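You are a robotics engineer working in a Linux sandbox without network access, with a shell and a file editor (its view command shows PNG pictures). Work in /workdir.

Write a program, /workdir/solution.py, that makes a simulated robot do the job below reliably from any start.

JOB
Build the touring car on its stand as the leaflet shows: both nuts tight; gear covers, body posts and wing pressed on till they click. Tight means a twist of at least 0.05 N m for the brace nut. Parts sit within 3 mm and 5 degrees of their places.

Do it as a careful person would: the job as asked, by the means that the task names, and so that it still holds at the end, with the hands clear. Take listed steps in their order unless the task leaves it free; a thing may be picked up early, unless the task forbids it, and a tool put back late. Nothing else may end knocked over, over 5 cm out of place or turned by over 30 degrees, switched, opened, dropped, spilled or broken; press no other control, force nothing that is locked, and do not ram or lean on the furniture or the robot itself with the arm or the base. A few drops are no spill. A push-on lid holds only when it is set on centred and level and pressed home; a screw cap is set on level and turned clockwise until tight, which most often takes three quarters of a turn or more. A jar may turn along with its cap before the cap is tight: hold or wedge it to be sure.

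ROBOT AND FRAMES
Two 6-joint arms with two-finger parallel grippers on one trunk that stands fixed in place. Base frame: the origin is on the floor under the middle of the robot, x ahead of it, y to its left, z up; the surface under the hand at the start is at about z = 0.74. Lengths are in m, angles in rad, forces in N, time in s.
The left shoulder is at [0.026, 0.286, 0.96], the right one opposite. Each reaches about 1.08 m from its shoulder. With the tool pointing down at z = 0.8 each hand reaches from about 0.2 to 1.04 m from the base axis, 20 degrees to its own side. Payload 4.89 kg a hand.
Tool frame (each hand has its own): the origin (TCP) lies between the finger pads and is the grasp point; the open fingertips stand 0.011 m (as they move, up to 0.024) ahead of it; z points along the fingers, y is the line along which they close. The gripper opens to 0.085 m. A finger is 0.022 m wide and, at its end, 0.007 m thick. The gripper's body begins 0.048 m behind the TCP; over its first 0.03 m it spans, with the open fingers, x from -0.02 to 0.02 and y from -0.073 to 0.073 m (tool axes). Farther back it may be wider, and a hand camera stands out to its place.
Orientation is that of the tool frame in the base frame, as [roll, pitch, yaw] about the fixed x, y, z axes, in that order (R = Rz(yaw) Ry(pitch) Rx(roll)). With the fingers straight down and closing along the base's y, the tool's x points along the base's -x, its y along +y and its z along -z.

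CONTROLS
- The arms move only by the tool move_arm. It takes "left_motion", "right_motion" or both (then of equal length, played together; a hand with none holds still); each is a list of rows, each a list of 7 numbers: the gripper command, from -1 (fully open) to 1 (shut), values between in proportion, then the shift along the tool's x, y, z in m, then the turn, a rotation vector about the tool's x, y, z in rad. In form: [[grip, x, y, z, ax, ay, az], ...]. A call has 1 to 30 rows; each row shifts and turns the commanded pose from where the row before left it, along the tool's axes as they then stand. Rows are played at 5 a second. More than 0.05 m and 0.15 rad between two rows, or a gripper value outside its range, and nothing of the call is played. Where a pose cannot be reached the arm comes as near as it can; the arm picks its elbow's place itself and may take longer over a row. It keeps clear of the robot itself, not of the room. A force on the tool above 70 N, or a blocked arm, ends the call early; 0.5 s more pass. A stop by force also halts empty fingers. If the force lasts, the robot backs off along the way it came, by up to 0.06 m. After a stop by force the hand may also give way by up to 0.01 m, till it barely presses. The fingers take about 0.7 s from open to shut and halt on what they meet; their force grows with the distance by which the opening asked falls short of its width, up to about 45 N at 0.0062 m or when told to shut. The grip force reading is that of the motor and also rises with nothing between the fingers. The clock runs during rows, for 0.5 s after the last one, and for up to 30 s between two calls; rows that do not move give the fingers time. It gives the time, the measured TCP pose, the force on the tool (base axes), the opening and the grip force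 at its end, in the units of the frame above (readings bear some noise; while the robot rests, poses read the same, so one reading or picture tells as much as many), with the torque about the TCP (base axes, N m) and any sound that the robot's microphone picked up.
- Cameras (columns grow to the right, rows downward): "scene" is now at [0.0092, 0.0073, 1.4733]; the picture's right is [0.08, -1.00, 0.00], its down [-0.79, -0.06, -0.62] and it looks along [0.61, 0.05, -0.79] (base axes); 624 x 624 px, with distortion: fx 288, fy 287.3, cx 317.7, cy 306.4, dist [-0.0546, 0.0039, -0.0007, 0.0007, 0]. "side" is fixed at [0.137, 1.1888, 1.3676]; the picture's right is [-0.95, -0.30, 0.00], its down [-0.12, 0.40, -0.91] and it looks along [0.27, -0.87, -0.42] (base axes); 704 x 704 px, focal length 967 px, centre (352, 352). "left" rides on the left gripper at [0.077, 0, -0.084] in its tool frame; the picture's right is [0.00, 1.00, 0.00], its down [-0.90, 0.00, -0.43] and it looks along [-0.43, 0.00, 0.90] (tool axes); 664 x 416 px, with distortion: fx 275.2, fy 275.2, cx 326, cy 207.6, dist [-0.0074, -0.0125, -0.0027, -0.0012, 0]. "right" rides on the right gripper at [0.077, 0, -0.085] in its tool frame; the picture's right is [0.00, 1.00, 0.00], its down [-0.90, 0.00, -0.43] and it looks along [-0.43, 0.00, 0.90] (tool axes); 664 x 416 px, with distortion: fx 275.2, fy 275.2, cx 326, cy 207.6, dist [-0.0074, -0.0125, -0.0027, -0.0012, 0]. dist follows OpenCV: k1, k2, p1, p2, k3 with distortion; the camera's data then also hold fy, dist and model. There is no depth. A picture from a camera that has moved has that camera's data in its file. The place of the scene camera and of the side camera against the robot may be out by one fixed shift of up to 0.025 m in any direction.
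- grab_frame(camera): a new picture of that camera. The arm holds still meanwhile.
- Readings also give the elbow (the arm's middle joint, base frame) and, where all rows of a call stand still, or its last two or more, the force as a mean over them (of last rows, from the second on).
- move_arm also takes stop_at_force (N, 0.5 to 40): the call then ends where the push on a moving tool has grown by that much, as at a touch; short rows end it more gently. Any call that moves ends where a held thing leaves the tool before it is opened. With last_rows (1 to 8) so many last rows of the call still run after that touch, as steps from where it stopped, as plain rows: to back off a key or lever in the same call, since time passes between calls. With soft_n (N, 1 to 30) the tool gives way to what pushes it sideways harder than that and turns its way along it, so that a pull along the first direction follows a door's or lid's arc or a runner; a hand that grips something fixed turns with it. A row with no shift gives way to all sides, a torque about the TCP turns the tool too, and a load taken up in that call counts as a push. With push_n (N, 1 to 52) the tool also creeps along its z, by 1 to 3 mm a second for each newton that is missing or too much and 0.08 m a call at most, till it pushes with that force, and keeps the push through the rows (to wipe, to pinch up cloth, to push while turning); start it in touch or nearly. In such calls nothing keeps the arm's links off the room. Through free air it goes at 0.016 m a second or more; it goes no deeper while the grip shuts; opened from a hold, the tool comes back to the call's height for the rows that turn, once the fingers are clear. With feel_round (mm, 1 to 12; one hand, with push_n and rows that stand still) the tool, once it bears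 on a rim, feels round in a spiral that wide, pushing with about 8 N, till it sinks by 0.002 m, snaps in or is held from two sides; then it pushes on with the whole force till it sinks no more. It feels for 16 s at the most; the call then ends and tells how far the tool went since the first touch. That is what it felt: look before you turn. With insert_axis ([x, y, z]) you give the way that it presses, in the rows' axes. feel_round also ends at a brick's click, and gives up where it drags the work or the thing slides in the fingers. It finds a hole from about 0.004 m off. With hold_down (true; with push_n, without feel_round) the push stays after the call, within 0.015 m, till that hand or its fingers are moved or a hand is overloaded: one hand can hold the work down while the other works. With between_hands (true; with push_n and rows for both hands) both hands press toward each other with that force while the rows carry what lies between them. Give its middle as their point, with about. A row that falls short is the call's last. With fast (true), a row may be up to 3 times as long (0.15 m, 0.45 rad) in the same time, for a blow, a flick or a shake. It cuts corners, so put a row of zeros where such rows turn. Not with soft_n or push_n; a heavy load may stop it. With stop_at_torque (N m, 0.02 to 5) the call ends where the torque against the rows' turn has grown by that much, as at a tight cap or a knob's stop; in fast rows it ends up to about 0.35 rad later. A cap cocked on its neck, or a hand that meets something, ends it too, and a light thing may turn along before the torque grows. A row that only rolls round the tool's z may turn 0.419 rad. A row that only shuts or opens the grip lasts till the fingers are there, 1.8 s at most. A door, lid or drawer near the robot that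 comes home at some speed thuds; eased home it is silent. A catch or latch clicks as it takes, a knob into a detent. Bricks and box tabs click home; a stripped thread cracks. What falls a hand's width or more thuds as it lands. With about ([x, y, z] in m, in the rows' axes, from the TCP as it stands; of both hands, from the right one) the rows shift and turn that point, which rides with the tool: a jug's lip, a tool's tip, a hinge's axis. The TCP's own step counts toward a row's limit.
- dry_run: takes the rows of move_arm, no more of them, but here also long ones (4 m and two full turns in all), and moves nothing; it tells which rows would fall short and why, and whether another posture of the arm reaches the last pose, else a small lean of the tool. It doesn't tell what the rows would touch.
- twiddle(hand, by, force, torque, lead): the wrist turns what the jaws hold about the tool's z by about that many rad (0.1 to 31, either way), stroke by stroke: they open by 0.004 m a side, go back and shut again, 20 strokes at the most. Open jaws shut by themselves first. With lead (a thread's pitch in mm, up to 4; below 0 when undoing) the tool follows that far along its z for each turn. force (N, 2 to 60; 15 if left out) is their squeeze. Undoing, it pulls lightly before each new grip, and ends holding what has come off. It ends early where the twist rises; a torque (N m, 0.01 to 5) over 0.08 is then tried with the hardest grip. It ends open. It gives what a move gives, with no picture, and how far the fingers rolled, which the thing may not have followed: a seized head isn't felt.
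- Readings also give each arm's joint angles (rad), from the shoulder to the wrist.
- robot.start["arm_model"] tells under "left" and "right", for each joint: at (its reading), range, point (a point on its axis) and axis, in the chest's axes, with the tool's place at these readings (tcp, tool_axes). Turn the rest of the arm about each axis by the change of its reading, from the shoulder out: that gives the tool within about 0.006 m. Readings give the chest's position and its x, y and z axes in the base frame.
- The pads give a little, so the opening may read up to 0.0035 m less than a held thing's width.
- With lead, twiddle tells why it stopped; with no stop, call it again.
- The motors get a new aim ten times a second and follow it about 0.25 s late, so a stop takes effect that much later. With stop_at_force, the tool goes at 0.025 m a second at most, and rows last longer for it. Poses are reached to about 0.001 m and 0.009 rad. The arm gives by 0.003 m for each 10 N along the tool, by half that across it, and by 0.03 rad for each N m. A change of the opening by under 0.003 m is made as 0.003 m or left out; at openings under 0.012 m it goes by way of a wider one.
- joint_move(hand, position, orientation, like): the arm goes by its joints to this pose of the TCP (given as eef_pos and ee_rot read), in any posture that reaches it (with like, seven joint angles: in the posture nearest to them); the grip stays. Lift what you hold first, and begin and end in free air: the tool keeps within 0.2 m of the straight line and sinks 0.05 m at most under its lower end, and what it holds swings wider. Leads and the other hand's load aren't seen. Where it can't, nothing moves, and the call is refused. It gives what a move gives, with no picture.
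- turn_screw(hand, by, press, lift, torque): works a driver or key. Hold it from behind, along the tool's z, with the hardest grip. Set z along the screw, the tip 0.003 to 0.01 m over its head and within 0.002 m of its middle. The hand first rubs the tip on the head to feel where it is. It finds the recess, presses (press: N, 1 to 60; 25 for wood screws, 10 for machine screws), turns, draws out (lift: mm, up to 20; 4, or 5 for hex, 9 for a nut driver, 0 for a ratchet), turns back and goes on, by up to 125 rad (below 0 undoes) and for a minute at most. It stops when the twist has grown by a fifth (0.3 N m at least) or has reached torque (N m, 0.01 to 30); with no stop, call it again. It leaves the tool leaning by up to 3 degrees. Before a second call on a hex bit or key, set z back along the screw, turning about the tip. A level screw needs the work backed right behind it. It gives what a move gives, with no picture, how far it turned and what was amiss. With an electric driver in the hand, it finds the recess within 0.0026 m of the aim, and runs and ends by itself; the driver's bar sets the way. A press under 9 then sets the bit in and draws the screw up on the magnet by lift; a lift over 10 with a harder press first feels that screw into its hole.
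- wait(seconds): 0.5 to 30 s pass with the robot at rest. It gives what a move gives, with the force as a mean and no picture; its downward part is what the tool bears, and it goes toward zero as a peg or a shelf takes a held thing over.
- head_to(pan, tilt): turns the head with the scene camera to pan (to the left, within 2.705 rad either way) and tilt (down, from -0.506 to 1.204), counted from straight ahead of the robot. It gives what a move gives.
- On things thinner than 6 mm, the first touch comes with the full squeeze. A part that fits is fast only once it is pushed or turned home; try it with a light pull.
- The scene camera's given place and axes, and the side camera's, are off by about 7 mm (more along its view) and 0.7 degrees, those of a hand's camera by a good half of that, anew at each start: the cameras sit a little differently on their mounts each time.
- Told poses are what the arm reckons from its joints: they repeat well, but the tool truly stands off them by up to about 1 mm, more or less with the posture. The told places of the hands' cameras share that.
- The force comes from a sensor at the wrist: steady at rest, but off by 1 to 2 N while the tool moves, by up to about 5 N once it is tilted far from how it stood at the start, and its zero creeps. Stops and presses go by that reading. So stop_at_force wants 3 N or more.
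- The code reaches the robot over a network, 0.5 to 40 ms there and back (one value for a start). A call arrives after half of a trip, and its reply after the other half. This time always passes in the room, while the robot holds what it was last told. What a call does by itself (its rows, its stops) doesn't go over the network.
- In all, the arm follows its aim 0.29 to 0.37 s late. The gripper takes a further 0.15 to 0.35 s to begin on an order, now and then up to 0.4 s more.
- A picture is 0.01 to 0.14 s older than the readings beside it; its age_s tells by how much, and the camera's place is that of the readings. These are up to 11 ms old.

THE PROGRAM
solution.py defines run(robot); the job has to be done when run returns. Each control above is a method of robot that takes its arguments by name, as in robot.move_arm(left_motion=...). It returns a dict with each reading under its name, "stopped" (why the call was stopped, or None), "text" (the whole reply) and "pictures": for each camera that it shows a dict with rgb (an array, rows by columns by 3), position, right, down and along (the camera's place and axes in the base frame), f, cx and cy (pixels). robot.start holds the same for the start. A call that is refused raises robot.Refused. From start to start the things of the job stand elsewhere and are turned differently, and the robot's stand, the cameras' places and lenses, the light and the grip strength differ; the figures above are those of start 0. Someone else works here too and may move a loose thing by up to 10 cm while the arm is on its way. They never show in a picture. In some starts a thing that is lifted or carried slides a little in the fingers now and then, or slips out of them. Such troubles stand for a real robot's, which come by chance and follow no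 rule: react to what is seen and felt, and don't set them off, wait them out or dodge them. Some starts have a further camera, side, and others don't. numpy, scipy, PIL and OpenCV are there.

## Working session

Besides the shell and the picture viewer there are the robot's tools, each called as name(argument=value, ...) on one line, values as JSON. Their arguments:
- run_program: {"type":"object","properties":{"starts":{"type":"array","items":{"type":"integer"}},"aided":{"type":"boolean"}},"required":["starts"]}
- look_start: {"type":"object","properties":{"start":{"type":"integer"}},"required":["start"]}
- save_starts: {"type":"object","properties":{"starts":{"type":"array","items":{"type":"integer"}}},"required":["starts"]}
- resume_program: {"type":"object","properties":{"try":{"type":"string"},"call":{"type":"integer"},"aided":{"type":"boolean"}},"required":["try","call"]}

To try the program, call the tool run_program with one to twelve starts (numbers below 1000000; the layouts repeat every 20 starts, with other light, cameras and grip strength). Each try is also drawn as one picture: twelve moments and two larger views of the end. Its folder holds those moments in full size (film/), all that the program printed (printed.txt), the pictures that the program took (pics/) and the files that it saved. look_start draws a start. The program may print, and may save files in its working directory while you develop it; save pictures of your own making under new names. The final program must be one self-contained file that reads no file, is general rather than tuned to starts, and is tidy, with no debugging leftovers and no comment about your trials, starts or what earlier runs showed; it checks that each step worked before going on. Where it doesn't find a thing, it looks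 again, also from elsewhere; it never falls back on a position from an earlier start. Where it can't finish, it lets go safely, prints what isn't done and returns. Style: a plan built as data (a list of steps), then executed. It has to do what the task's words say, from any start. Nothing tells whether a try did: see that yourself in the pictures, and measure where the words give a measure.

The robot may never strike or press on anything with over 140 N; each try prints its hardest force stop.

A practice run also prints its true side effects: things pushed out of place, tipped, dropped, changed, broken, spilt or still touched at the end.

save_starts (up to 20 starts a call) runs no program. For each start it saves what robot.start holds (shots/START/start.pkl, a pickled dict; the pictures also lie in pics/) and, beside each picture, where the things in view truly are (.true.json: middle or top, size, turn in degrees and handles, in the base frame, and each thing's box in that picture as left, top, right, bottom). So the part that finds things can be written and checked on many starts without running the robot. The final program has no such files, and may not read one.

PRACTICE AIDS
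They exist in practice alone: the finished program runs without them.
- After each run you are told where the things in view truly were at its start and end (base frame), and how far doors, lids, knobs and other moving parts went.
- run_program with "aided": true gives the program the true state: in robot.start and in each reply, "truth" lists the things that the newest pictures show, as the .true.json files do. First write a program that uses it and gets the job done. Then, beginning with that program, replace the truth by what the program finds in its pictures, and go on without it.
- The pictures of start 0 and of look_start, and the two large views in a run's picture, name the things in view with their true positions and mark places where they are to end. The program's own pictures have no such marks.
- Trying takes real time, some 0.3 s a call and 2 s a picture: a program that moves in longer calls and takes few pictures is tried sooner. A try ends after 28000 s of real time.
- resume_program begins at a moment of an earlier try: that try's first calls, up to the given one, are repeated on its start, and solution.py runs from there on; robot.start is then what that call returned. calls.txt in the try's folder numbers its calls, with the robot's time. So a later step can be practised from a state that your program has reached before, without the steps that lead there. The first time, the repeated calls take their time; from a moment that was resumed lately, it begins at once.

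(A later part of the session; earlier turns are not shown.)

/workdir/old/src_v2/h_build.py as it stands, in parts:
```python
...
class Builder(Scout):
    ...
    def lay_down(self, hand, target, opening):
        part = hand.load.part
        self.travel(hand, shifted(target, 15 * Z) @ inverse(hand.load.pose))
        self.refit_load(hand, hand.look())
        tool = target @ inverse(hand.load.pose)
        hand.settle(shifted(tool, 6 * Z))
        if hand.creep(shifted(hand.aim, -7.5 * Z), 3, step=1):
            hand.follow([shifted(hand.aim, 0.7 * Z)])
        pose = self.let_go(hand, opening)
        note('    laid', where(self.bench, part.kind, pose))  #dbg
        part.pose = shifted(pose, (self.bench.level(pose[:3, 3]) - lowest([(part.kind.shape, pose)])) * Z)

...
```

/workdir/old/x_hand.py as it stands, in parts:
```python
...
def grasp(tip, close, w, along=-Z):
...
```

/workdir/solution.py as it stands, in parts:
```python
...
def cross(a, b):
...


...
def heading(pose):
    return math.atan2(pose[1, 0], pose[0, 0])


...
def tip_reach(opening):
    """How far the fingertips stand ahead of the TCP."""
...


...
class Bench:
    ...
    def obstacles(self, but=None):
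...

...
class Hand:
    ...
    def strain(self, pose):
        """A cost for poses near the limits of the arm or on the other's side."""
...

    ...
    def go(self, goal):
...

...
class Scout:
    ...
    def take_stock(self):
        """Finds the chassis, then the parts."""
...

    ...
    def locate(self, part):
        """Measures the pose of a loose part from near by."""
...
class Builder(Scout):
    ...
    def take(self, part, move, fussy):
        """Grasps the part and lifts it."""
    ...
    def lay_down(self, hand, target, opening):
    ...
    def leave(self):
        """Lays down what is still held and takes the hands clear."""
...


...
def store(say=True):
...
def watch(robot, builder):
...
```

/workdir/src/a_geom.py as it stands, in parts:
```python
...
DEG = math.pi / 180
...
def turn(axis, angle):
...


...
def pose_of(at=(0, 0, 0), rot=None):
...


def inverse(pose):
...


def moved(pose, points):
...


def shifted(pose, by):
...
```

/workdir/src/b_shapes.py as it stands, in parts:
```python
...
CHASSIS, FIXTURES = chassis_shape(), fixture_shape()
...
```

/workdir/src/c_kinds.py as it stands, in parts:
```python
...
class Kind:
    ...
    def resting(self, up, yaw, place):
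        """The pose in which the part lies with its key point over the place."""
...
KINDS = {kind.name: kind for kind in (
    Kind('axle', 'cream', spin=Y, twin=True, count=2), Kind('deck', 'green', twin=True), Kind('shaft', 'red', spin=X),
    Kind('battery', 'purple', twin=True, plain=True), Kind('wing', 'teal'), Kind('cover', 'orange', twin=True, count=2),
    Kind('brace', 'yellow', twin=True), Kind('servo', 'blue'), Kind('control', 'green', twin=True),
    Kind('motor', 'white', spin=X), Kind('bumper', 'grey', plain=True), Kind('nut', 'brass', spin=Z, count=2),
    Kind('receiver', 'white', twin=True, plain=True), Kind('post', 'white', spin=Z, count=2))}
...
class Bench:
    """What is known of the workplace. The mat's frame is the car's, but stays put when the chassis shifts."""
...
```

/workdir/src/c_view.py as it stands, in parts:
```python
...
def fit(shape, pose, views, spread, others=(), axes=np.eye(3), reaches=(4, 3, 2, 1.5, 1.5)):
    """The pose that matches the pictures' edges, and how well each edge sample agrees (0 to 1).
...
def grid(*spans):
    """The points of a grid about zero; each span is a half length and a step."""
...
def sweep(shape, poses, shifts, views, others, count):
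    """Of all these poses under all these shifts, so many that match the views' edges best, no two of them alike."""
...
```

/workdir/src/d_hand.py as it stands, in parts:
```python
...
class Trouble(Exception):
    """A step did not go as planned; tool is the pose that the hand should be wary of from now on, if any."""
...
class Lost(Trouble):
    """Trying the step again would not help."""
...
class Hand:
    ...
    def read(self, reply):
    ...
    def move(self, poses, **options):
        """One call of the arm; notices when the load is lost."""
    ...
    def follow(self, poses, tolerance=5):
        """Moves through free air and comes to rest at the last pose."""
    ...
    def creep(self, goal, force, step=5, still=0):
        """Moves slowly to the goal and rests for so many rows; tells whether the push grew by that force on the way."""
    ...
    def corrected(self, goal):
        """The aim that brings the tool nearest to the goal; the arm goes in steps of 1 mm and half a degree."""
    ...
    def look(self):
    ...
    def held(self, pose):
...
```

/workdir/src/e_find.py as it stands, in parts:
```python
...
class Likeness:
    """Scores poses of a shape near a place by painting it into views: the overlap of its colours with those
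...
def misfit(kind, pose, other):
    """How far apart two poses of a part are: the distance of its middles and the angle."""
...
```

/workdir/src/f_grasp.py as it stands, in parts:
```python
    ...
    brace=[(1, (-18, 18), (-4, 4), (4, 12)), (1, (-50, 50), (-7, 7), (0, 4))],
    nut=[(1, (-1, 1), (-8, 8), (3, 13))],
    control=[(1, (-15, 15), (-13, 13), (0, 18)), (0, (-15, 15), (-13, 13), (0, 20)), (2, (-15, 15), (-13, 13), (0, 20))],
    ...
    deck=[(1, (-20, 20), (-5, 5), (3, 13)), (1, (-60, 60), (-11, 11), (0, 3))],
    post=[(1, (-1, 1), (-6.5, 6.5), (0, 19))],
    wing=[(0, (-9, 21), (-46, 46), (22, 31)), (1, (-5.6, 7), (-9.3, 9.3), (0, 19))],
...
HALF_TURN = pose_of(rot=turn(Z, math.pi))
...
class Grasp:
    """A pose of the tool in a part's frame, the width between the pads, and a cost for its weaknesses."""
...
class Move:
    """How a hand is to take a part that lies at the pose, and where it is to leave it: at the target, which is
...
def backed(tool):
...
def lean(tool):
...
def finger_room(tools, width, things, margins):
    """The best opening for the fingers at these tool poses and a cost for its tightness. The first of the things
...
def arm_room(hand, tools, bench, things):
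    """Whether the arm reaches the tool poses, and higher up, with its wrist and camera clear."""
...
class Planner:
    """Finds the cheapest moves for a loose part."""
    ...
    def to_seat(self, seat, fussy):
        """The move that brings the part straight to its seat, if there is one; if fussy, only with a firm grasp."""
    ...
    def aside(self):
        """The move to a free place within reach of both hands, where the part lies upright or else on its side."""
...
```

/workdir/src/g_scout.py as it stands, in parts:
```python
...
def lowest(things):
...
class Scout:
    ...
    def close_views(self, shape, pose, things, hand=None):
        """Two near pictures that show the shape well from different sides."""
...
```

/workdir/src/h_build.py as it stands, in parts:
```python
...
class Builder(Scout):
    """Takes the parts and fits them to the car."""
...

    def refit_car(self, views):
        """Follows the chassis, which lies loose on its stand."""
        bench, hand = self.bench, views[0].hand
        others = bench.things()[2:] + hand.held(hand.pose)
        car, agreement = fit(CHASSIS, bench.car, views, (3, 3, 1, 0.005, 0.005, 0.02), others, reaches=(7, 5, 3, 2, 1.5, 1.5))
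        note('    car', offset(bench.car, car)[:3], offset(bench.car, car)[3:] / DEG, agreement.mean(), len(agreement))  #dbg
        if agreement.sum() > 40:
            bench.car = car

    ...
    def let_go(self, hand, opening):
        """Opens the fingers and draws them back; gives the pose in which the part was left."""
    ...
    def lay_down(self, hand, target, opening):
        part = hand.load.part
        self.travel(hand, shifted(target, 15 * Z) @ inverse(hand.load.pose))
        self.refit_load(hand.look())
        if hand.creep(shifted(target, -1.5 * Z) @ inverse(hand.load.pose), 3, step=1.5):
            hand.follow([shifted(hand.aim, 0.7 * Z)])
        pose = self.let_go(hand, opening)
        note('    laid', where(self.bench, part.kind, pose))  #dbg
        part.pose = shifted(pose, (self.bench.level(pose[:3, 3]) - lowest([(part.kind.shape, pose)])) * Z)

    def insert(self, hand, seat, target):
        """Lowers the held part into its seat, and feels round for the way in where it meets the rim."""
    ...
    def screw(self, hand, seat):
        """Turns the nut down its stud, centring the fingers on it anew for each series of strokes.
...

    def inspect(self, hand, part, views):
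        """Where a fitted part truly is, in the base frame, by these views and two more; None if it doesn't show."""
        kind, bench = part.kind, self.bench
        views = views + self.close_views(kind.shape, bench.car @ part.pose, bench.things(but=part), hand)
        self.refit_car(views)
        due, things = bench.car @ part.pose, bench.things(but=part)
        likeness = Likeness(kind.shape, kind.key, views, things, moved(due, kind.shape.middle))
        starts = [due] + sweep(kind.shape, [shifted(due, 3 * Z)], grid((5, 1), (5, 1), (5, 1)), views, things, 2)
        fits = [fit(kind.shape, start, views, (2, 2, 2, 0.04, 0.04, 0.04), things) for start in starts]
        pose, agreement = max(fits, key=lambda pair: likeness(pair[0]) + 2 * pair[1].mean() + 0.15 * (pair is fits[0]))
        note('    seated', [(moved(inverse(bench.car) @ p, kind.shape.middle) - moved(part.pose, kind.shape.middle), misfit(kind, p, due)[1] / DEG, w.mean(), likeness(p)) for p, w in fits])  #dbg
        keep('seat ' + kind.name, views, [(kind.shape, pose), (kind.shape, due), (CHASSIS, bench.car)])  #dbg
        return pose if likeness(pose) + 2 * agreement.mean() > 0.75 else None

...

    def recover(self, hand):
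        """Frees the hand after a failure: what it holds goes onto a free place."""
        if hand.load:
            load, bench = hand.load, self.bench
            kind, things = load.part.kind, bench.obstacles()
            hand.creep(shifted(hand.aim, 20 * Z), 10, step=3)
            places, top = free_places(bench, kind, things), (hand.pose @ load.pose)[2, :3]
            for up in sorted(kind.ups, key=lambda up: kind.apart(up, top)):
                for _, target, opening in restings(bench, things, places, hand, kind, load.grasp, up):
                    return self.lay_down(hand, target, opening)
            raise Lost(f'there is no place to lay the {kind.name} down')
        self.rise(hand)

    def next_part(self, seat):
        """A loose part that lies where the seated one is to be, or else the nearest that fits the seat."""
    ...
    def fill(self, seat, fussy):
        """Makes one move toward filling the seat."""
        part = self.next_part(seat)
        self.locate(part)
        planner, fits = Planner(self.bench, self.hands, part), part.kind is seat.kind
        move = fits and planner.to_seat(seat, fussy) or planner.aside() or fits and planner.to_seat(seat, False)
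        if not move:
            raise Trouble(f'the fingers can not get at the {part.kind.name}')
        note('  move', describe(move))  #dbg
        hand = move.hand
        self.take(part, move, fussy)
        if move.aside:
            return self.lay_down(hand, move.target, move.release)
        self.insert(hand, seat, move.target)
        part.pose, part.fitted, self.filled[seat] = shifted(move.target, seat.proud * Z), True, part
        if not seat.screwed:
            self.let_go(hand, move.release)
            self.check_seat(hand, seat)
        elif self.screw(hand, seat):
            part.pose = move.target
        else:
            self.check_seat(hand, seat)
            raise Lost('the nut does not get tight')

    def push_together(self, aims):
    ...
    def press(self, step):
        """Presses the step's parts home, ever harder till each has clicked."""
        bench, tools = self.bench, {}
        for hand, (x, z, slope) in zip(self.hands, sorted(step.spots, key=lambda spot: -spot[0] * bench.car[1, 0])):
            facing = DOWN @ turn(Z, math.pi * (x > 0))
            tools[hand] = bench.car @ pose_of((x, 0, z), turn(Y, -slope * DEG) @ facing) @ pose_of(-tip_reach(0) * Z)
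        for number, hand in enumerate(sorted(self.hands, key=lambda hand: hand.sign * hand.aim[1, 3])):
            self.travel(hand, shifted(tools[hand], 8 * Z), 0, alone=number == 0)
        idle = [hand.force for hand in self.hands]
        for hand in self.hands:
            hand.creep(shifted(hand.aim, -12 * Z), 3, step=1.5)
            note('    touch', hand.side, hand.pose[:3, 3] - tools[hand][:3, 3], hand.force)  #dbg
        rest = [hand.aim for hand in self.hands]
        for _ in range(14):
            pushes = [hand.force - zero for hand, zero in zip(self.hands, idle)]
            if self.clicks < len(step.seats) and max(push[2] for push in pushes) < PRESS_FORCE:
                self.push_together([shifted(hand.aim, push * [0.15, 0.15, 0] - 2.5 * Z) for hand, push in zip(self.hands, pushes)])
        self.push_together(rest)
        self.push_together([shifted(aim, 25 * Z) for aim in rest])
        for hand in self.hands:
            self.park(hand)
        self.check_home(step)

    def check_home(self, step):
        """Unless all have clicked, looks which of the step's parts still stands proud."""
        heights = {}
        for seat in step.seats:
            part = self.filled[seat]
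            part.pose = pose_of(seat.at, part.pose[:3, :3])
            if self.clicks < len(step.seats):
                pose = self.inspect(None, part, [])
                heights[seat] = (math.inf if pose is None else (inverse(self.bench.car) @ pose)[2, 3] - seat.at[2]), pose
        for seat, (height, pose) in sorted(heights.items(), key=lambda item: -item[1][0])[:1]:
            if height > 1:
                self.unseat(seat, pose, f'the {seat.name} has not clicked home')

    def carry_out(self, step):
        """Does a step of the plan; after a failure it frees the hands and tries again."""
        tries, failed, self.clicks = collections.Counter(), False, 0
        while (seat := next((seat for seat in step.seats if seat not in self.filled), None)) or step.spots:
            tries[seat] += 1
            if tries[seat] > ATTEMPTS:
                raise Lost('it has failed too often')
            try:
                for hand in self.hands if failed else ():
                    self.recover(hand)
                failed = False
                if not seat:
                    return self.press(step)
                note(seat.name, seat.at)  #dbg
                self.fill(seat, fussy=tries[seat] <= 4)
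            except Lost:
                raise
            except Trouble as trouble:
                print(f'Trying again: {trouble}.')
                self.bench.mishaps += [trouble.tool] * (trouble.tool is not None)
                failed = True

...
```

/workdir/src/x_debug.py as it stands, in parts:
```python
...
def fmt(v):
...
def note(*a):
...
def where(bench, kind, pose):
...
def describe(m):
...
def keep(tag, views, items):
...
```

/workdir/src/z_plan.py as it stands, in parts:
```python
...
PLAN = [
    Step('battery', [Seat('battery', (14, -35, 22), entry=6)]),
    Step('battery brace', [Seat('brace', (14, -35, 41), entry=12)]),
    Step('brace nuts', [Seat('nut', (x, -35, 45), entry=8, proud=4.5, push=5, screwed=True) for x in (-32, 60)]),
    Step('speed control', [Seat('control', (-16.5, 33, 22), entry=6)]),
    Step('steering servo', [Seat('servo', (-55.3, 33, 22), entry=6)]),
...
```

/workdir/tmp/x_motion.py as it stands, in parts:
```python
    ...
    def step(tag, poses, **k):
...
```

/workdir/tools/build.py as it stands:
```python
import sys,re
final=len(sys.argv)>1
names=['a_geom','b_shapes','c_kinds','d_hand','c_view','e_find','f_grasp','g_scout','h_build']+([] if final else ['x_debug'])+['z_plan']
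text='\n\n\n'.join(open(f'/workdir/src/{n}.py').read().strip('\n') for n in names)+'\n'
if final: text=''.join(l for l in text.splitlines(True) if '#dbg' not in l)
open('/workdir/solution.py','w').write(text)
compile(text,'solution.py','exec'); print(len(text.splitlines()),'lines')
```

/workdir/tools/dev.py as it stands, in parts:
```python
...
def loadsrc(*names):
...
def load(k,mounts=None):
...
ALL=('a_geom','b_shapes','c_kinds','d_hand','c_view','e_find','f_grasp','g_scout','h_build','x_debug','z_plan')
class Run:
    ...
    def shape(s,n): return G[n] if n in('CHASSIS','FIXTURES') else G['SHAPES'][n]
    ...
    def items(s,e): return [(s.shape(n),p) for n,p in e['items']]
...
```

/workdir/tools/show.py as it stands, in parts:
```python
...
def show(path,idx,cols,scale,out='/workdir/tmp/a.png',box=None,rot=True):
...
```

```bash
cd /workdir && python - <<'E'
def sub(p,a,b,n=1):
    s=open(p).read(); assert s.count(a)>=1,(p,a); assert n!=1 or s.count(a)==1,(p,a,s.count(a)); open(p,'w').write(s.replace(a,b))
p='src/h_build.py'
sub(p,'''        if hand.creep(shifted(target, -1.5 * Z) @ inverse(hand.load.pose), 3, step=1.5):
            hand.follow([shifted(hand.aim, 0.7 * Z)])
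''','''        tool = target @ inverse(hand.load.pose)
        if hand.creep(shifted(tool, 5 * Z), 6, step=3) or hand.creep(shifted(hand.corrected(tool), -1.5 * Z), 3, step=1):
            hand.follow([shifted(hand.aim, 0.7 * Z)])
''')
s=open(p).read()
a=s.index('    def inspect('); b=s.index('    def recover(')
s=s[:a]+'''    def inspect(self, hand, part, seated, views):
        """Measures a part that should have the seated pose in the car's frame, by these views and two more.
        Gives its true pose in that frame, or None if it doesn't show."""
        kind, bench = part.kind, self.bench
        views = views + self.close_views(kind.shape, bench.car @ seated, bench.things(but=part), hand)
        self.refit_car(views, but=part)
        due, things = bench.car @ seated, bench.things(but=part)
        likeness = Likeness(kind.shape, kind.key, views, things, moved(due, kind.shape.middle))
        starts = [due] + sweep(kind.shape, [shifted(due, 3 * Z)], grid((5, 1), (5, 1), (5, 1)), views, things, 2)
        fits = [fit(kind.shape, start, views, (2, 2, 2, 0.04, 0.04, 0.04), things) for start in starts]
        pose, agreement = max(fits, key=lambda pair: likeness(pair[0]) + 2 * pair[1].mean() + 0.15 * (pair is fits[0]))
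        note('    seated', [(moved(inverse(bench.car) @ p, kind.shape.middle) - moved(seated, kind.shape.middle), misfit(kind, p, due)[1] / DEG, w.mean(), likeness(p)) for p, w in fits])  #dbg
        keep('seat ' + kind.name, views, [(kind.shape, pose), (kind.shape, due), (CHASSIS, bench.car)])  #dbg
        return inverse(bench.car) @ pose if likeness(pose) + 2 * agreement.mean() > 0.75 else None

    def check_seat(self, hand, part, seat, seated):
        """Looks whether the part has stayed in its seat."""
        pose = self.inspect(hand, part, seated, [hand.look()])
        distance, angle = (math.inf, 0) if pose is None else misfit(part.kind, pose, seated)
        if distance > (5 if seat.screwed else 1.7 if seat.proud else 2.4) or angle > 4 * DEG + 1.5 / part.kind.shape.radius:
            self.loosen(part, pose, seat)
            raise Trouble(f'the {seat.name} is not in its seat')

    def loosen(self, part, pose, seat):
        """Counts the part as lying loose near the seat, at that pose in the car's frame if it is known."""
        part.pose, part.fitted = None if pose is None else self.bench.car @ pose, False
        part.last_seen = moved(self.bench.car, seat.at)

'''+s[b:]
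open(p,'w').write(s)
sub(p,'''        part.pose, part.fitted, self.filled[seat] = shifted(move.target, seat.proud * Z), True, part
        if not seat.screwed:
            self.let_go(hand, move.release)
            self.check_seat(hand, seat)
        elif self.screw(hand, seat):
            part.pose = move.target
        else:
            self.check_seat(hand, seat)
            raise Lost('the nut does not get tight')
''','''        seated = shifted(move.target, seat.proud * Z)
        self.loosen(part, seated, seat)
        if not seat.screwed:
            self.let_go(hand, move.release)
            self.check_seat(hand, part, seat, seated)
        elif not self.screw(hand, seat):
            self.check_seat(hand, part, seat, seated)
            raise Lost('the nut does not get tight')
        part.pose, part.fitted, self.filled[seat] = move.target, True, part
''')
s=open(p).read()
a=s.index('    def check_home('); b=s.index('    def carry_out(')
s=s[:a]+'''    def check_home(self, step):
        """Looks which of the step's parts stands proud, if any; its seat then counts as empty again."""
        poses = {seat: self.inspect(None, self.filled[seat], self.filled[seat].pose, []) for seat in step.seats}
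        heights = {seat: math.inf if pose is None else pose[2, 3] - seat.at[2] for seat, pose in poses.items()}
        seat = max(heights, key=heights.get)
        if heights[seat] > 1:
            self.loosen(self.filled.pop(seat), poses[seat], seat)
            raise Trouble(f'the {seat.name} has not clicked home')

'''+s[b:]
open(p,'w').write(s)
sub(p,"        self.check_home(step)\n","        if self.clicks < len(step.seats):\n            self.check_home(step)\n")
sub(p,'''    def refit_car(self, views):
        """Follows the chassis, which lies loose on its stand."""
        bench, hand = self.bench, views[0].hand
        others = bench.things()[2:] + hand.held(hand.pose)
''','''    def refit_car(self, views):
        """Follows the chassis, which lies loose on its stand."""
        bench, hand = self.bench, views[0].hand
        others = bench.things()[2:] + hand.held(hand.pose)
''')
sub(p,"self.refit_car(views, but=part)","self.refit_car(views)")
E
cat > tmp/t12.py <<'E'
import sys; sys.path.insert(0,'/workdir/tools')
from dev import *
loadsrc(*ALL)
M=pickle.load(open('data/mounts.pkl','rb')); verbose=len(sys.argv)>2
for k in eval(sys.argv[1]):
    D=pickle.load(open(f'data/s{k}.pkl','rb'))
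    class R: start=D['start']
    B=Builder(R); hands=B.hands; B.bench=bench=Bench(M[k]['leftcar']); bench.mat=pose_of(D['C'],turn(Z,-90*DEG))
    for part,(n,p,sc) in zip(bench.parts,pickle.load(open(f'data/found{k}.pkl','rb'))):
        assert n==part.kind.name; part.pose=p
        if (k,n)==(13,'nut') and moved(inverse(bench.mat),p[:3,3])[0]<0: part.pose=KINDS[n].resting(-Z,0,np.r_[p[:2,3],740])
        if (k,n)==(12,'cover') and p[2,2]<0: part.pose=p@pose_of((0,0,12.5),turn(X,np.pi))
    line=f'{k}:'; T=time.time()
    for seat in [s for st in PLAN for s in st.seats]:
        for n in range(6):
            t=time.time(); part=B.next_part(seat); fits=part.kind is seat.kind
            P=Planner(bench,hands,part); m=fits and P.to_seat(seat,n<4) or P.aside() or fits and P.to_seat(seat,False)
            if not m: line+=f'\n    {seat.name} {part.kind.name} FAIL'; part.pose=pose_of(seat.at); part.fitted=True; break
            txt=f"\n    {part.kind.name} {describe(m)} {time.time()-t:.1f}s"+(f" drop {lowest([(part.kind.shape,m.target)])-748:.1f}" if m.aside else '')
            if verbose: line+=txt
            elif seat.name=='post' and m.grasp.cost<9 and n<2 and time.time()-t<4: pass
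            elif m.aside or m.grasp.cost>5 or m.pull.any() or time.time()-t>4 or (lean(m.target@m.grasp.tool)>0.1): line+=txt
            part.pose=m.target
            if not m.aside: part.fitted=True; break
    print(line,f'{time.time()-T:.0f}s',flush=True)
E
(OMP_NUM_THREADS=1 python tmp/t12.py "range(0,10)" > tmp/o1.txt & OMP_NUM_THREADS=1 python tmp/t12.py "range(10,20)" > tmp/o2.txt; wait); cat tmp/o1.txt tmp/o2.txt
```

```text
0:
    nut left aside c4.7 w16+12/10 tip[-0.5 0.0 7.5] lean 45/45 pull 0 0.4s drop 1.3
    receiver left seat c3.1 w26+4/8 tip[-3.8 0.0 12.5] lean 15/15 pull 0 1.9s
    motor left seat c3.7 w54+7/8 tip[5.0 2.0 1.0] lean 0/0 pull 0 5.2s
    shaft right seat c4.8 w6+12/4 tip[-6.7 0.0 -6.0] lean 0/0 pull 0 6.4s 23s
1:
    nut left aside c3.0 w16+12/10 tip[-2.0 0.0 4.0] lean 0/0 pull 0 0.2s drop 0.0
    receiver right seat c1.9 w26+12/8 tip[2.0 0.0 9.0] lean 0/0 pull 4 0.7s 13s
2:
    nut left aside c4.7 w16+12/10 tip[-0.5 0.0 7.5] lean 45/45 pull 0 0.6s drop 1.3
    motor left aside c1.3 w28+12/10 tip[1.5 0.0 -8.0] lean 0/0 pull 0 5.4s drop 0.0
    motor left seat c3.7 w54+12/8 tip[5.0 2.0 1.0] lean 0/0 pull 0 6.1s
    shaft right seat c4.8 w6+12/4 tip[-6.7 0.0 -6.0] lean 0/0 pull 0 6.6s 32s
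3:
    motor right seat c5.5 w54+12/8 tip[5.0 2.9 4.5] lean 15/15 pull 0 4.6s
    shaft right seat c4.6 w6+12/4 tip[-8.9 0.0 -3.3] lean 15/15 pull 0 4.5s
    post post FAIL 23s
4:
    shaft right seat c4.8 w6+12/4 tip[-6.7 0.0 -6.0] lean 0/0 pull 0 5.6s 21s
5:
    battery left seat c1.7 w30+12/8 tip[0.0 0.0 12.0] lean 0/0 pull 0 4.3s
    post post FAIL 22s
6:
    receiver left aside c1.3 w20+12/10 tip[0.0 0.0 7.0] lean 0/0 pull 0 5.2s drop 0.0
    shaft right seat c4.8 w6+12/4 tip[-6.7 0.0 -6.0] lean 0/0 pull 0 5.2s 29s
7:
    brace right seat c3.1 w8+12/8 tip[-9.5 0.0 8.1] lean 15/15 pull 0 1.7s
    motor right seat c3.7 w54+12/8 tip[5.0 2.0 1.0] lean 0/0 pull 0 5.8s 25s
8:
    shaft right seat c4.8 w6+12/4 tip[-6.7 0.0 -6.0] lean 0/0 pull 0 4.8s 16s
9:
    nut left aside c2.5 w16+12/10 tip[2.0 0.0 1.0] lean 0/0 pull 0 0.1s drop 0.0
    nut right aside c4.0 w16+12/10 tip[-0.6 0.0 7.0] lean 27/30 pull 0 0.1s drop 0.0
    control right seat c1.4 w26+12/8 tip[1.2 0.0 11.8] lean 15/15 pull 0 4.5s
    shaft right seat c4.6 w6+12/4 tip[-8.9 0.0 -3.3] lean 15/15 pull 0 3.5s
    deck right seat c1.4 w10+12/8 tip[1.0 0.0 6.5] lean 15/15 pull 0 1.1s 21s
10:
    shaft right seat c4.8 w6+12/4 tip[-6.7 0.0 -6.0] lean 0/0 pull 0 4.1s 17s
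11:
    shaft right seat c4.6 w6+12/4 tip[-8.9 0.0 -3.3] lean 15/15 pull 0 3.6s 12s
12:
    bumper left aside c3.1 w25+7/10 tip[-1.5 -22.3 6.2] lean 15/15 pull 0 0.1s drop 0.0
    shaft right seat c4.8 w6+12/4 tip[-6.7 0.0 -6.0] lean 0/0 pull 0 6.2s
    post right aside c15.2 w13+12/10 tip[6.0 0.0 9.0] lean 45/45 pull 0 0.1s drop 0.0 22s
13:
    nut left aside c9.3 w16+12/10 tip[1.6 0.0 3.9] lean 45/45 pull 0 2.4s drop 2.3
    nut right aside c4.7 w16+12/10 tip[-0.5 0.0 7.5] lean 45/45 pull 0 0.5s drop 1.3
    receiver left aside c2.2 w20+12/10 tip[0.0 -8.0 4.0] lean 0/0 pull 4 3.0s drop 0.0
    motor right seat c3.7 w54+12/8 tip[5.0 2.0 1.0] lean 0/0 pull 0 4.3s
    shaft right seat c4.8 w6+12/4 tip[-6.7 0.0 -6.0] lean 0/0 pull 0 8.2s 30s
14:
    brace right seat c2.0 w8+12/8 tip[1.1 0.0 7.7] lean 10/15 pull 0 1.0s
    receiver right seat c1.8 w26+7/8 tip[-1.4 0.0 11.1] lean 15/15 pull 0 2.8s 20s
15:
    receiver left aside c2.2 w20+12/10 tip[0.0 -8.0 4.0] lean 0/0 pull 4 2.4s drop 0.0
    motor right seat c3.7 w54+7/8 tip[5.0 2.0 1.0] lean 0/0 pull 0 4.7s
    shaft right seat c4.8 w6+12/4 tip[-6.7 0.0 -6.0] lean 0/0 pull 0 6.4s 29s
16:
    shaft right seat c4.8 w6+12/4 tip[-6.7 0.0 -6.0] lean 0/0 pull 0 4.6s 25s
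17:
    battery left seat c2.1 w30+7/8 tip[9.8 0.0 12.7] lean 15/15 pull 0 4.0s
    receiver left seat c1.9 w26+7/8 tip[0.5 0.0 11.6] lean 15/15 pull 0 6.5s
    motor right seat c3.7 w54+7/8 tip[5.0 2.0 1.0] lean 0/0 pull 0 5.0s
    shaft right seat c4.8 w6+12/4 tip[-6.7 0.0 -6.0] lean 0/0 pull 0 5.7s
    post post FAIL
    bumper left aside c3.1 w25+12/10 tip[-1.5 -22.0 4.0] lean 0/0 pull 0 0.9s drop 0.0 30s
18:
    nut left aside c3.3 w16+12/10 tip[4.9 0.0 5.3] lean 20/15 pull 0 0.2s drop 0.0
    receiver right aside c1.3 w20+12/10 tip[0.0 0.0 7.0] lean 0/0 pull 0 5.3s drop 0.0
    motor left seat c3.7 w54+12/8 tip[5.0 2.0 1.0] lean 0/0 pull 0 5.0s
    shaft right seat c4.8 w6+12/4 tip[-6.7 0.0 -6.0] lean 0/0 pull 0 6.2s 26s
19:
    nut left aside c3.1 w16+12/10 tip[-4.0 0.0 1.0] lean 0/0 pull 0 0.3s drop 0.0
    receiver left aside c1.5 w20+12/10 tip[0.0 2.0 4.0] lean 0/0 pull 0 2.9s drop 0.0
    shaft right seat c4.8 w6+12/4 tip[-6.7 0.0 -6.0] lean 0/0 pull 0 4.2s
    post post FAIL 20s
```

```bash
cd /workdir && cat > tmp/t18.py <<'E'
import sys; sys.path.insert(0,'/workdir/tools')
from dev import *
loadsrc(*ALL)
M=pickle.load(open('data/mounts.pkl','rb'))
for k in eval(sys.argv[1]):
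    D=pickle.load(open(f'data/s{k}.pkl','rb'))
    class R: start=D['start']
    B=Builder(R); hands=B.hands; B.bench=bench=Bench(M[k]['leftcar']); bench.mat=pose_of(D['C'],turn(Z,-90*DEG))
    for part,(n,p,sc) in zip(bench.parts,pickle.load(open(f'data/found{k}.pkl','rb'))): part.pose=p
    for seat in [s for st in PLAN for s in st.seats]:
        for n in range(6):
            part=B.next_part(seat)
            if seat.name!='post': part.pose=pose_of(seat.at); part.fitted=True; break
            P=Planner(bench,hands,part); m=P.to_seat(seat,n<4) or P.aside() or P.to_seat(seat,False)
            print(k,seat.at,fmt(where(bench,part.kind,part.pose)),m and describe(m))
            if not m: part.pose=pose_of(seat.at); part.fitted=True; break
            part.pose=m.target
            if not m.aside: part.fitted=True; break
E
OMP_NUM_THREADS=1 python tmp/t18.py "[3,5,17,19]"
```

```text
3 (-131, 0, 64.5) ([-361.7 105.4 0.6] 87 -84) None
3 (131, 0, 64.5) ([413.5 -56.9 -2.5] 90 153) right aside c3.1 w13+12/10 tip[-4.0 0.0 10.4] lean 0/0 pull 0
3 (131, 0, 64.5) ([42.0 -192.0 6.5] 90 0) left aside c6.6 w13+12/10 tip[2.1 0.0 10.8] lean 45/45 pull 0
3 (131, 0, 64.5) ([42.0 -192.0 16.0] 0 0) right seat c1.8 w13+12/8 tip[0.0 0.0 3.0] lean 0/0 pull 0
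5 (-131, 0, 64.5) ([-374.7 21.0 -0.2] 90 0) None
5 (131, 0, 64.5) ([308.9 61.1 7.2] 90 -30) right aside c6.6 w13+12/10 tip[2.1 0.0 10.8] lean 45/45 pull 0
5 (131, 0, 64.5) ([-70.0 -220.0 16.0] 0 0) right seat c1.8 w13+12/8 tip[0.0 0.0 3.0] lean 0/0 pull 0
17 (-131, 0, 64.5) ([-365.7 -11.9 7.0] 90 -128) left aside c6.6 w13+12/10 tip[2.1 0.0 10.8] lean 45/45 pull 0
17 (-131, 0, 64.5) ([42.0 -192.0 16.0] 0 180) left seat c1.8 w13+12/8 tip[0.0 0.0 3.0] lean 0/0 pull 0
17 (131, 0, 64.5) ([379.3 -130.2 -1.6] 90 25) None
19 (-131, 0, 64.5) ([-378.0 58.6 -0.8] 81 173) None
19 (131, 0, 64.5) ([375.4 -43.1 0.9] 79 -102) right aside c4.5 w13+4/10 tip[3.3 0.0 7.3] lean 49/30 pull 0
19 (131, 0, 64.5) ([42.0 -220.0 16.0] 0 0) right seat c1.8 w13+12/8 tip[0.0 0.0 3.0] lean 0/0 pull 0
```

```bash
cd /workdir && python - <<'E'
def sub(p,a,b,n=1):
    s=open(p).read(); assert s.count(a)>=1,(p,a); assert n!=1 or s.count(a)==1,(p,a,s.count(a)); open(p,'w').write(s.replace(a,b))
p='src/f_grasp.py'
sub(p,"post=[(1, (-1, 1), (-6.5, 6.5), (0, 19))],","post=[(1, (-1, 1), (-6.5, 6.5), (0, 19)), (2, (-2, 2), (-2, 2), (0, 32))],")
sub(p,"nut=[(1, (-1, 1), (-8, 8), (3, 13))],","nut=[(1, (-1, 1), (-8, 8), (3, 13)), (2, (-3, 3), (-3, 3), (0, 13))],")
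E
OMP_NUM_THREADS=1 python tmp/t18.py "[3,5,17,19,12]"
cat > tmp/exp_bumper.py <<'E'


def run(robot):
    builder = Builder(robot); watch(robot, builder)
    builder.take_stock()
    bench = builder.bench
    part = [p for p in bench.parts if p.kind.name == 'bumper'][0]
    variants = [(30, 0, 9, 8), (30, 0, 9, 25), (20, 30, 9, 8), (20, 30, 9, 25), (29, 0, 14, 8), (29, 0, 14, 25), (24, 15, 12, 25), (18, 45, 8, 25), (0, 0, 12, 8)]
    for y, ln, depth, squeeze in variants:
        try:
            builder.locate(part)
            found = None
            for s in (1, -1):
                along = np.array([0, -s * math.sin(ln * DEG), -math.cos(ln * DEG)])
                frame = np.c_[cross(X, along), X, along]
                tool = pose_of(np.array([-1.5, s * y, 16 - depth]) - along * tip_reach(25), frame)
                for hand in builder.hands:
                    for flip in (np.eye(4), HALF_TURN):
                        t = part.pose @ tool @ flip
                        if arm_room(hand, [t, backed(t)], bench, bench.obstacles(but=part)) and finger_room([t, backed(t)], 25, bench.obstacles(but=part), (12,))[1] < 9:
                            c = hand.strain(t)
                            if not found or c < found[0]: found = (c, hand, tool @ flip)
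            if not found: note('no way', y, ln); continue
            _, hand, tool = found
            start = part.pose
            move = Move(hand, part.pose, Grasp(tool, 25, 0), 37, np.zeros(3), None, 35, True)
            grip = hand.grip
            hand.grip = lambda o: grip(25 - squeeze if o == 17 else o)
            note('VARIANT', y, ln, depth, squeeze)
            builder.take(part, move, False)
            hand.grip = grip
            for _ in range(2):
                r = hand.robot.grab_frame(camera=hand.side)
                for t in r['truth']:
                    if 'bumper' in t['name']: note('   truth', np.array(t['centre']) * 1000 - moved(hand.pose @ hand.load.taken, part.kind.shape.middle), t['tilt'], t['yaw'] - heading(hand.pose @ hand.load.taken) / DEG, hand.opening)
                hand.go(shifted(hand.aim, 60 * Z)); hand.go(shifted(hand.aim, -60 * Z)); hand.robot.wait(seconds=4)
            builder.lay_down(hand, start, 37)
        except Trouble as e:
            note('trouble', e)
            for h in builder.hands: h.__dict__.pop('grip', None); builder.recover(h)
    builder.leave(); store()
E
python tools/build.py && cat tmp/exp_bumper.py >> solution.py
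```

```text
3 (-131, 0, 64.5) ([-361.7 105.4 0.6] 87 -84) left aside c4.0 w32+12/10 tip[-5.0 2.0 16.0] lean 3/0 pull 0
3 (-131, 0, 64.5) ([42.0 -192.0 6.5] 90 0) left aside c6.6 w13+12/10 tip[2.1 0.0 10.8] lean 45/45 pull 0
3 (-131, 0, 64.5) ([42.0 -192.0 16.0] 0 0) left seat c1.8 w13+12/8 tip[0.0 0.0 3.0] lean 0/0 pull 0
3 (131, 0, 64.5) ([413.5 -56.9 -2.5] 90 153) right aside c3.1 w13+12/10 tip[-4.0 0.0 10.4] lean 0/0 pull 0
3 (131, 0, 64.5) ([42.0 -192.0 6.5] 90 0) left aside c6.6 w13+12/10 tip[2.1 0.0 10.8] lean 45/45 pull 0
3 (131, 0, 64.5) ([42.0 -192.0 16.0] 0 0) right seat c1.8 w13+12/8 tip[0.0 0.0 3.0] lean 0/0 pull 0
5 (-131, 0, 64.5) ([-374.7 21.0 -0.2] 90 0) left aside c4.6 w32+12/10 tip[-5.0 4.0 16.0] lean 0/0 pull 0
5 (-131, 0, 64.5) ([-70.0 -220.0 6.5] 90 0) right aside c6.6 w13+12/10 tip[2.1 0.0 10.8] lean 45/45 pull 0
5 (-131, 0, 64.5) ([-70.0 -220.0 16.0] 0 0) right seat c1.8 w13+12/8 tip[0.0 0.0 3.0] lean 0/0 pull 0
5 (131, 0, 64.5) ([308.9 61.1 7.2] 90 -30) right aside c6.6 w13+12/10 tip[2.1 0.0 10.8] lean 45/45 pull 0
5 (131, 0, 64.5) ([-70.0 -220.0 16.0] 0 0) right seat c1.8 w13+12/8 tip[0.0 0.0 3.0] lean 0/0 pull 0
17 (-131, 0, 64.5) ([-365.7 -11.9 7.0] 90 -128) left aside c6.6 w13+12/10 tip[2.1 0.0 10.8] lean 45/45 pull 0
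17 (-131, 0, 64.5) ([42.0 -192.0 16.0] 0 180) left seat c1.8 w13+12/8 tip[0.0 0.0 3.0] lean 0/0 pull 0
17 (131, 0, 64.5) ([379.3 -130.2 -1.6] 90 25) right aside c6.9 w32+12/10 tip[1.3 3.8 16.0] lean 30/30 pull 0
17 (131, 0, 64.5) ([42.0 -192.0 6.5] 90 0) left aside c6.6 w13+12/10 tip[2.1 0.0 10.8] lean 45/45 pull 0
17 (131, 0, 64.5) ([42.0 -192.0 16.0] 0 0) right seat c1.8 w13+12/8 tip[0.0 0.0 3.0] lean 0/0 pull 0
19 (-131, 0, 64.5) ([-378.0 58.6 -0.8] 81 173) left aside c7.9 w32+12/10 tip[-0.5 -0.0 16.0] lean 9/0 pull 0
19 (-131, 0, 64.5) ([42.0 -220.0 6.5] 90 0) left aside c6.6 w13+12/10 tip[2.1 0.0 10.8] lean 45/45 pull 0
19 (-131, 0, 64.5) ([42.0 -220.0 16.0] 0 0) left seat c1.8 w13+12/8 tip[0.0 0.0 3.0] lean 0/0 pull 0
19 (131, 0, 64.5) ([375.4 -43.1 0.9] 79 -102) right aside c4.5 w13+4/10 tip[3.3 0.0 7.3] lean 49/30 pull 0
19 (131, 0, 64.5) ([42.0 -220.0 16.0] 0 0) right seat c1.8 w13+12/8 tip[0.0 0.0 3.0] lean 0/0 pull 0
12 (-131, 0, 64.5) ([-338.5 -94.7 6.6] 90 146) left aside c6.6 w13+4/10 tip[2.1 0.0 10.8] lean 45/45 pull 0
12 (-131, 0, 64.5) ([-14.0 -206.0 16.0] 0 180) left seat c1.8 w13+12/8 tip[0.0 0.0 3.0] lean 0/0 pull 0
12 (131, 0, 64.5) ([320.9 162.9 -1.9] 90 6) right aside c15.2 w13+12/10 tip[6.0 0.0 9.0] lean 45/45 pull 0
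12 (131, 0, 64.5) ([-14.0 -206.0 16.0] 0 0) right seat c1.8 w13+12/8 tip[0.0 0.0 3.0] lean 0/0 pull 0
2074 lines
Traceback (most recent call last):
  File "/workdir/tmp/t18.py", line 12, in <module>
    part=B.next_part(seat)
  File "h_build", line 226, in next_part
ValueError: min() iterable argument is empty
```

```bash
cd /workdir && ls && wc -l src/* && cat tmp/exp_bumper.py
```

```text
data
old
pics
runs
shots
solution.py
src
start0
tmp
tools
   246 src/a_geom.py
   136 src/b_shapes.py
    95 src/c_kinds.py
   206 src/c_view.py
   212 src/d_hand.py
   291 src/e_find.py
   241 src/f_grasp.py
   203 src/g_scout.py
   320 src/h_build.py
    62 src/x_debug.py
    42 src/z_plan.py
  2054 total


def run(robot):
    builder = Builder(robot); watch(robot, builder)
    builder.take_stock()
    bench = builder.bench
    part = [p for p in bench.parts if p.kind.name == 'bumper'][0]
    variants = [(30, 0, 9, 8), (30, 0, 9, 25), (20, 30, 9, 8), (20, 30, 9, 25), (29, 0, 14, 8), (29, 0, 14, 25), (24, 15, 12, 25), (18, 45, 8, 25), (0, 0, 12, 8)]
    for y, ln, depth, squeeze in variants:
        try:
            builder.locate(part)
            found = None
            for s in (1, -1):
                along = np.array([0, -s * math.sin(ln * DEG), -math.cos(ln * DEG)])
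                frame = np.c_[cross(X, along), X, along]
                tool = pose_of(np.array([-1.5, s * y, 16 - depth]) - along * tip_reach(25), frame)
                for hand in builder.hands:
                    for flip in (np.eye(4), HALF_TURN):
                        t = part.pose @ tool @ flip
                        if arm_room(hand, [t, backed(t)], bench, bench.obstacles(but=part)) and finger_room([t, backed(t)], 25, bench.obstacles(but=part), (12,))[1] < 9:
                            c = hand.strain(t)
                            if not found or c < found[0]: found = (c, hand, tool @ flip)
            if not found: note('no way', y, ln); continue
            _, hand, tool = found
            start = part.pose
            move = Move(hand, part.pose, Grasp(tool, 25, 0), 37, np.zeros(3), None, 35, True)
            grip = hand.grip
            hand.grip = lambda o: grip(25 - squeeze if o == 17 else o)
            note('VARIANT', y, ln, depth, squeeze)
            builder.take(part, move, False)
            hand.grip = grip
            for _ in range(2):
                r = hand.robot.grab_frame(camera=hand.side)
                for t in r['truth']:
                    if 'bumper' in t['name']: note('   truth', np.array(t['centre']) * 1000 - moved(hand.pose @ hand.load.taken, part.kind.shape.middle), t['tilt'], t['yaw'] - heading(hand.pose @ hand.load.taken) / DEG, hand.opening)
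                hand.go(shifted(hand.aim, 60 * Z)); hand.go(shifted(hand.aim, -60 * Z)); hand.robot.wait(seconds=4)
            builder.lay_down(hand, start, 37)
        except Trouble as e:
            note('trouble', e)
            for h in builder.hands: h.__dict__.pop('grip', None); builder.recover(h)
    builder.leave(); store()
```

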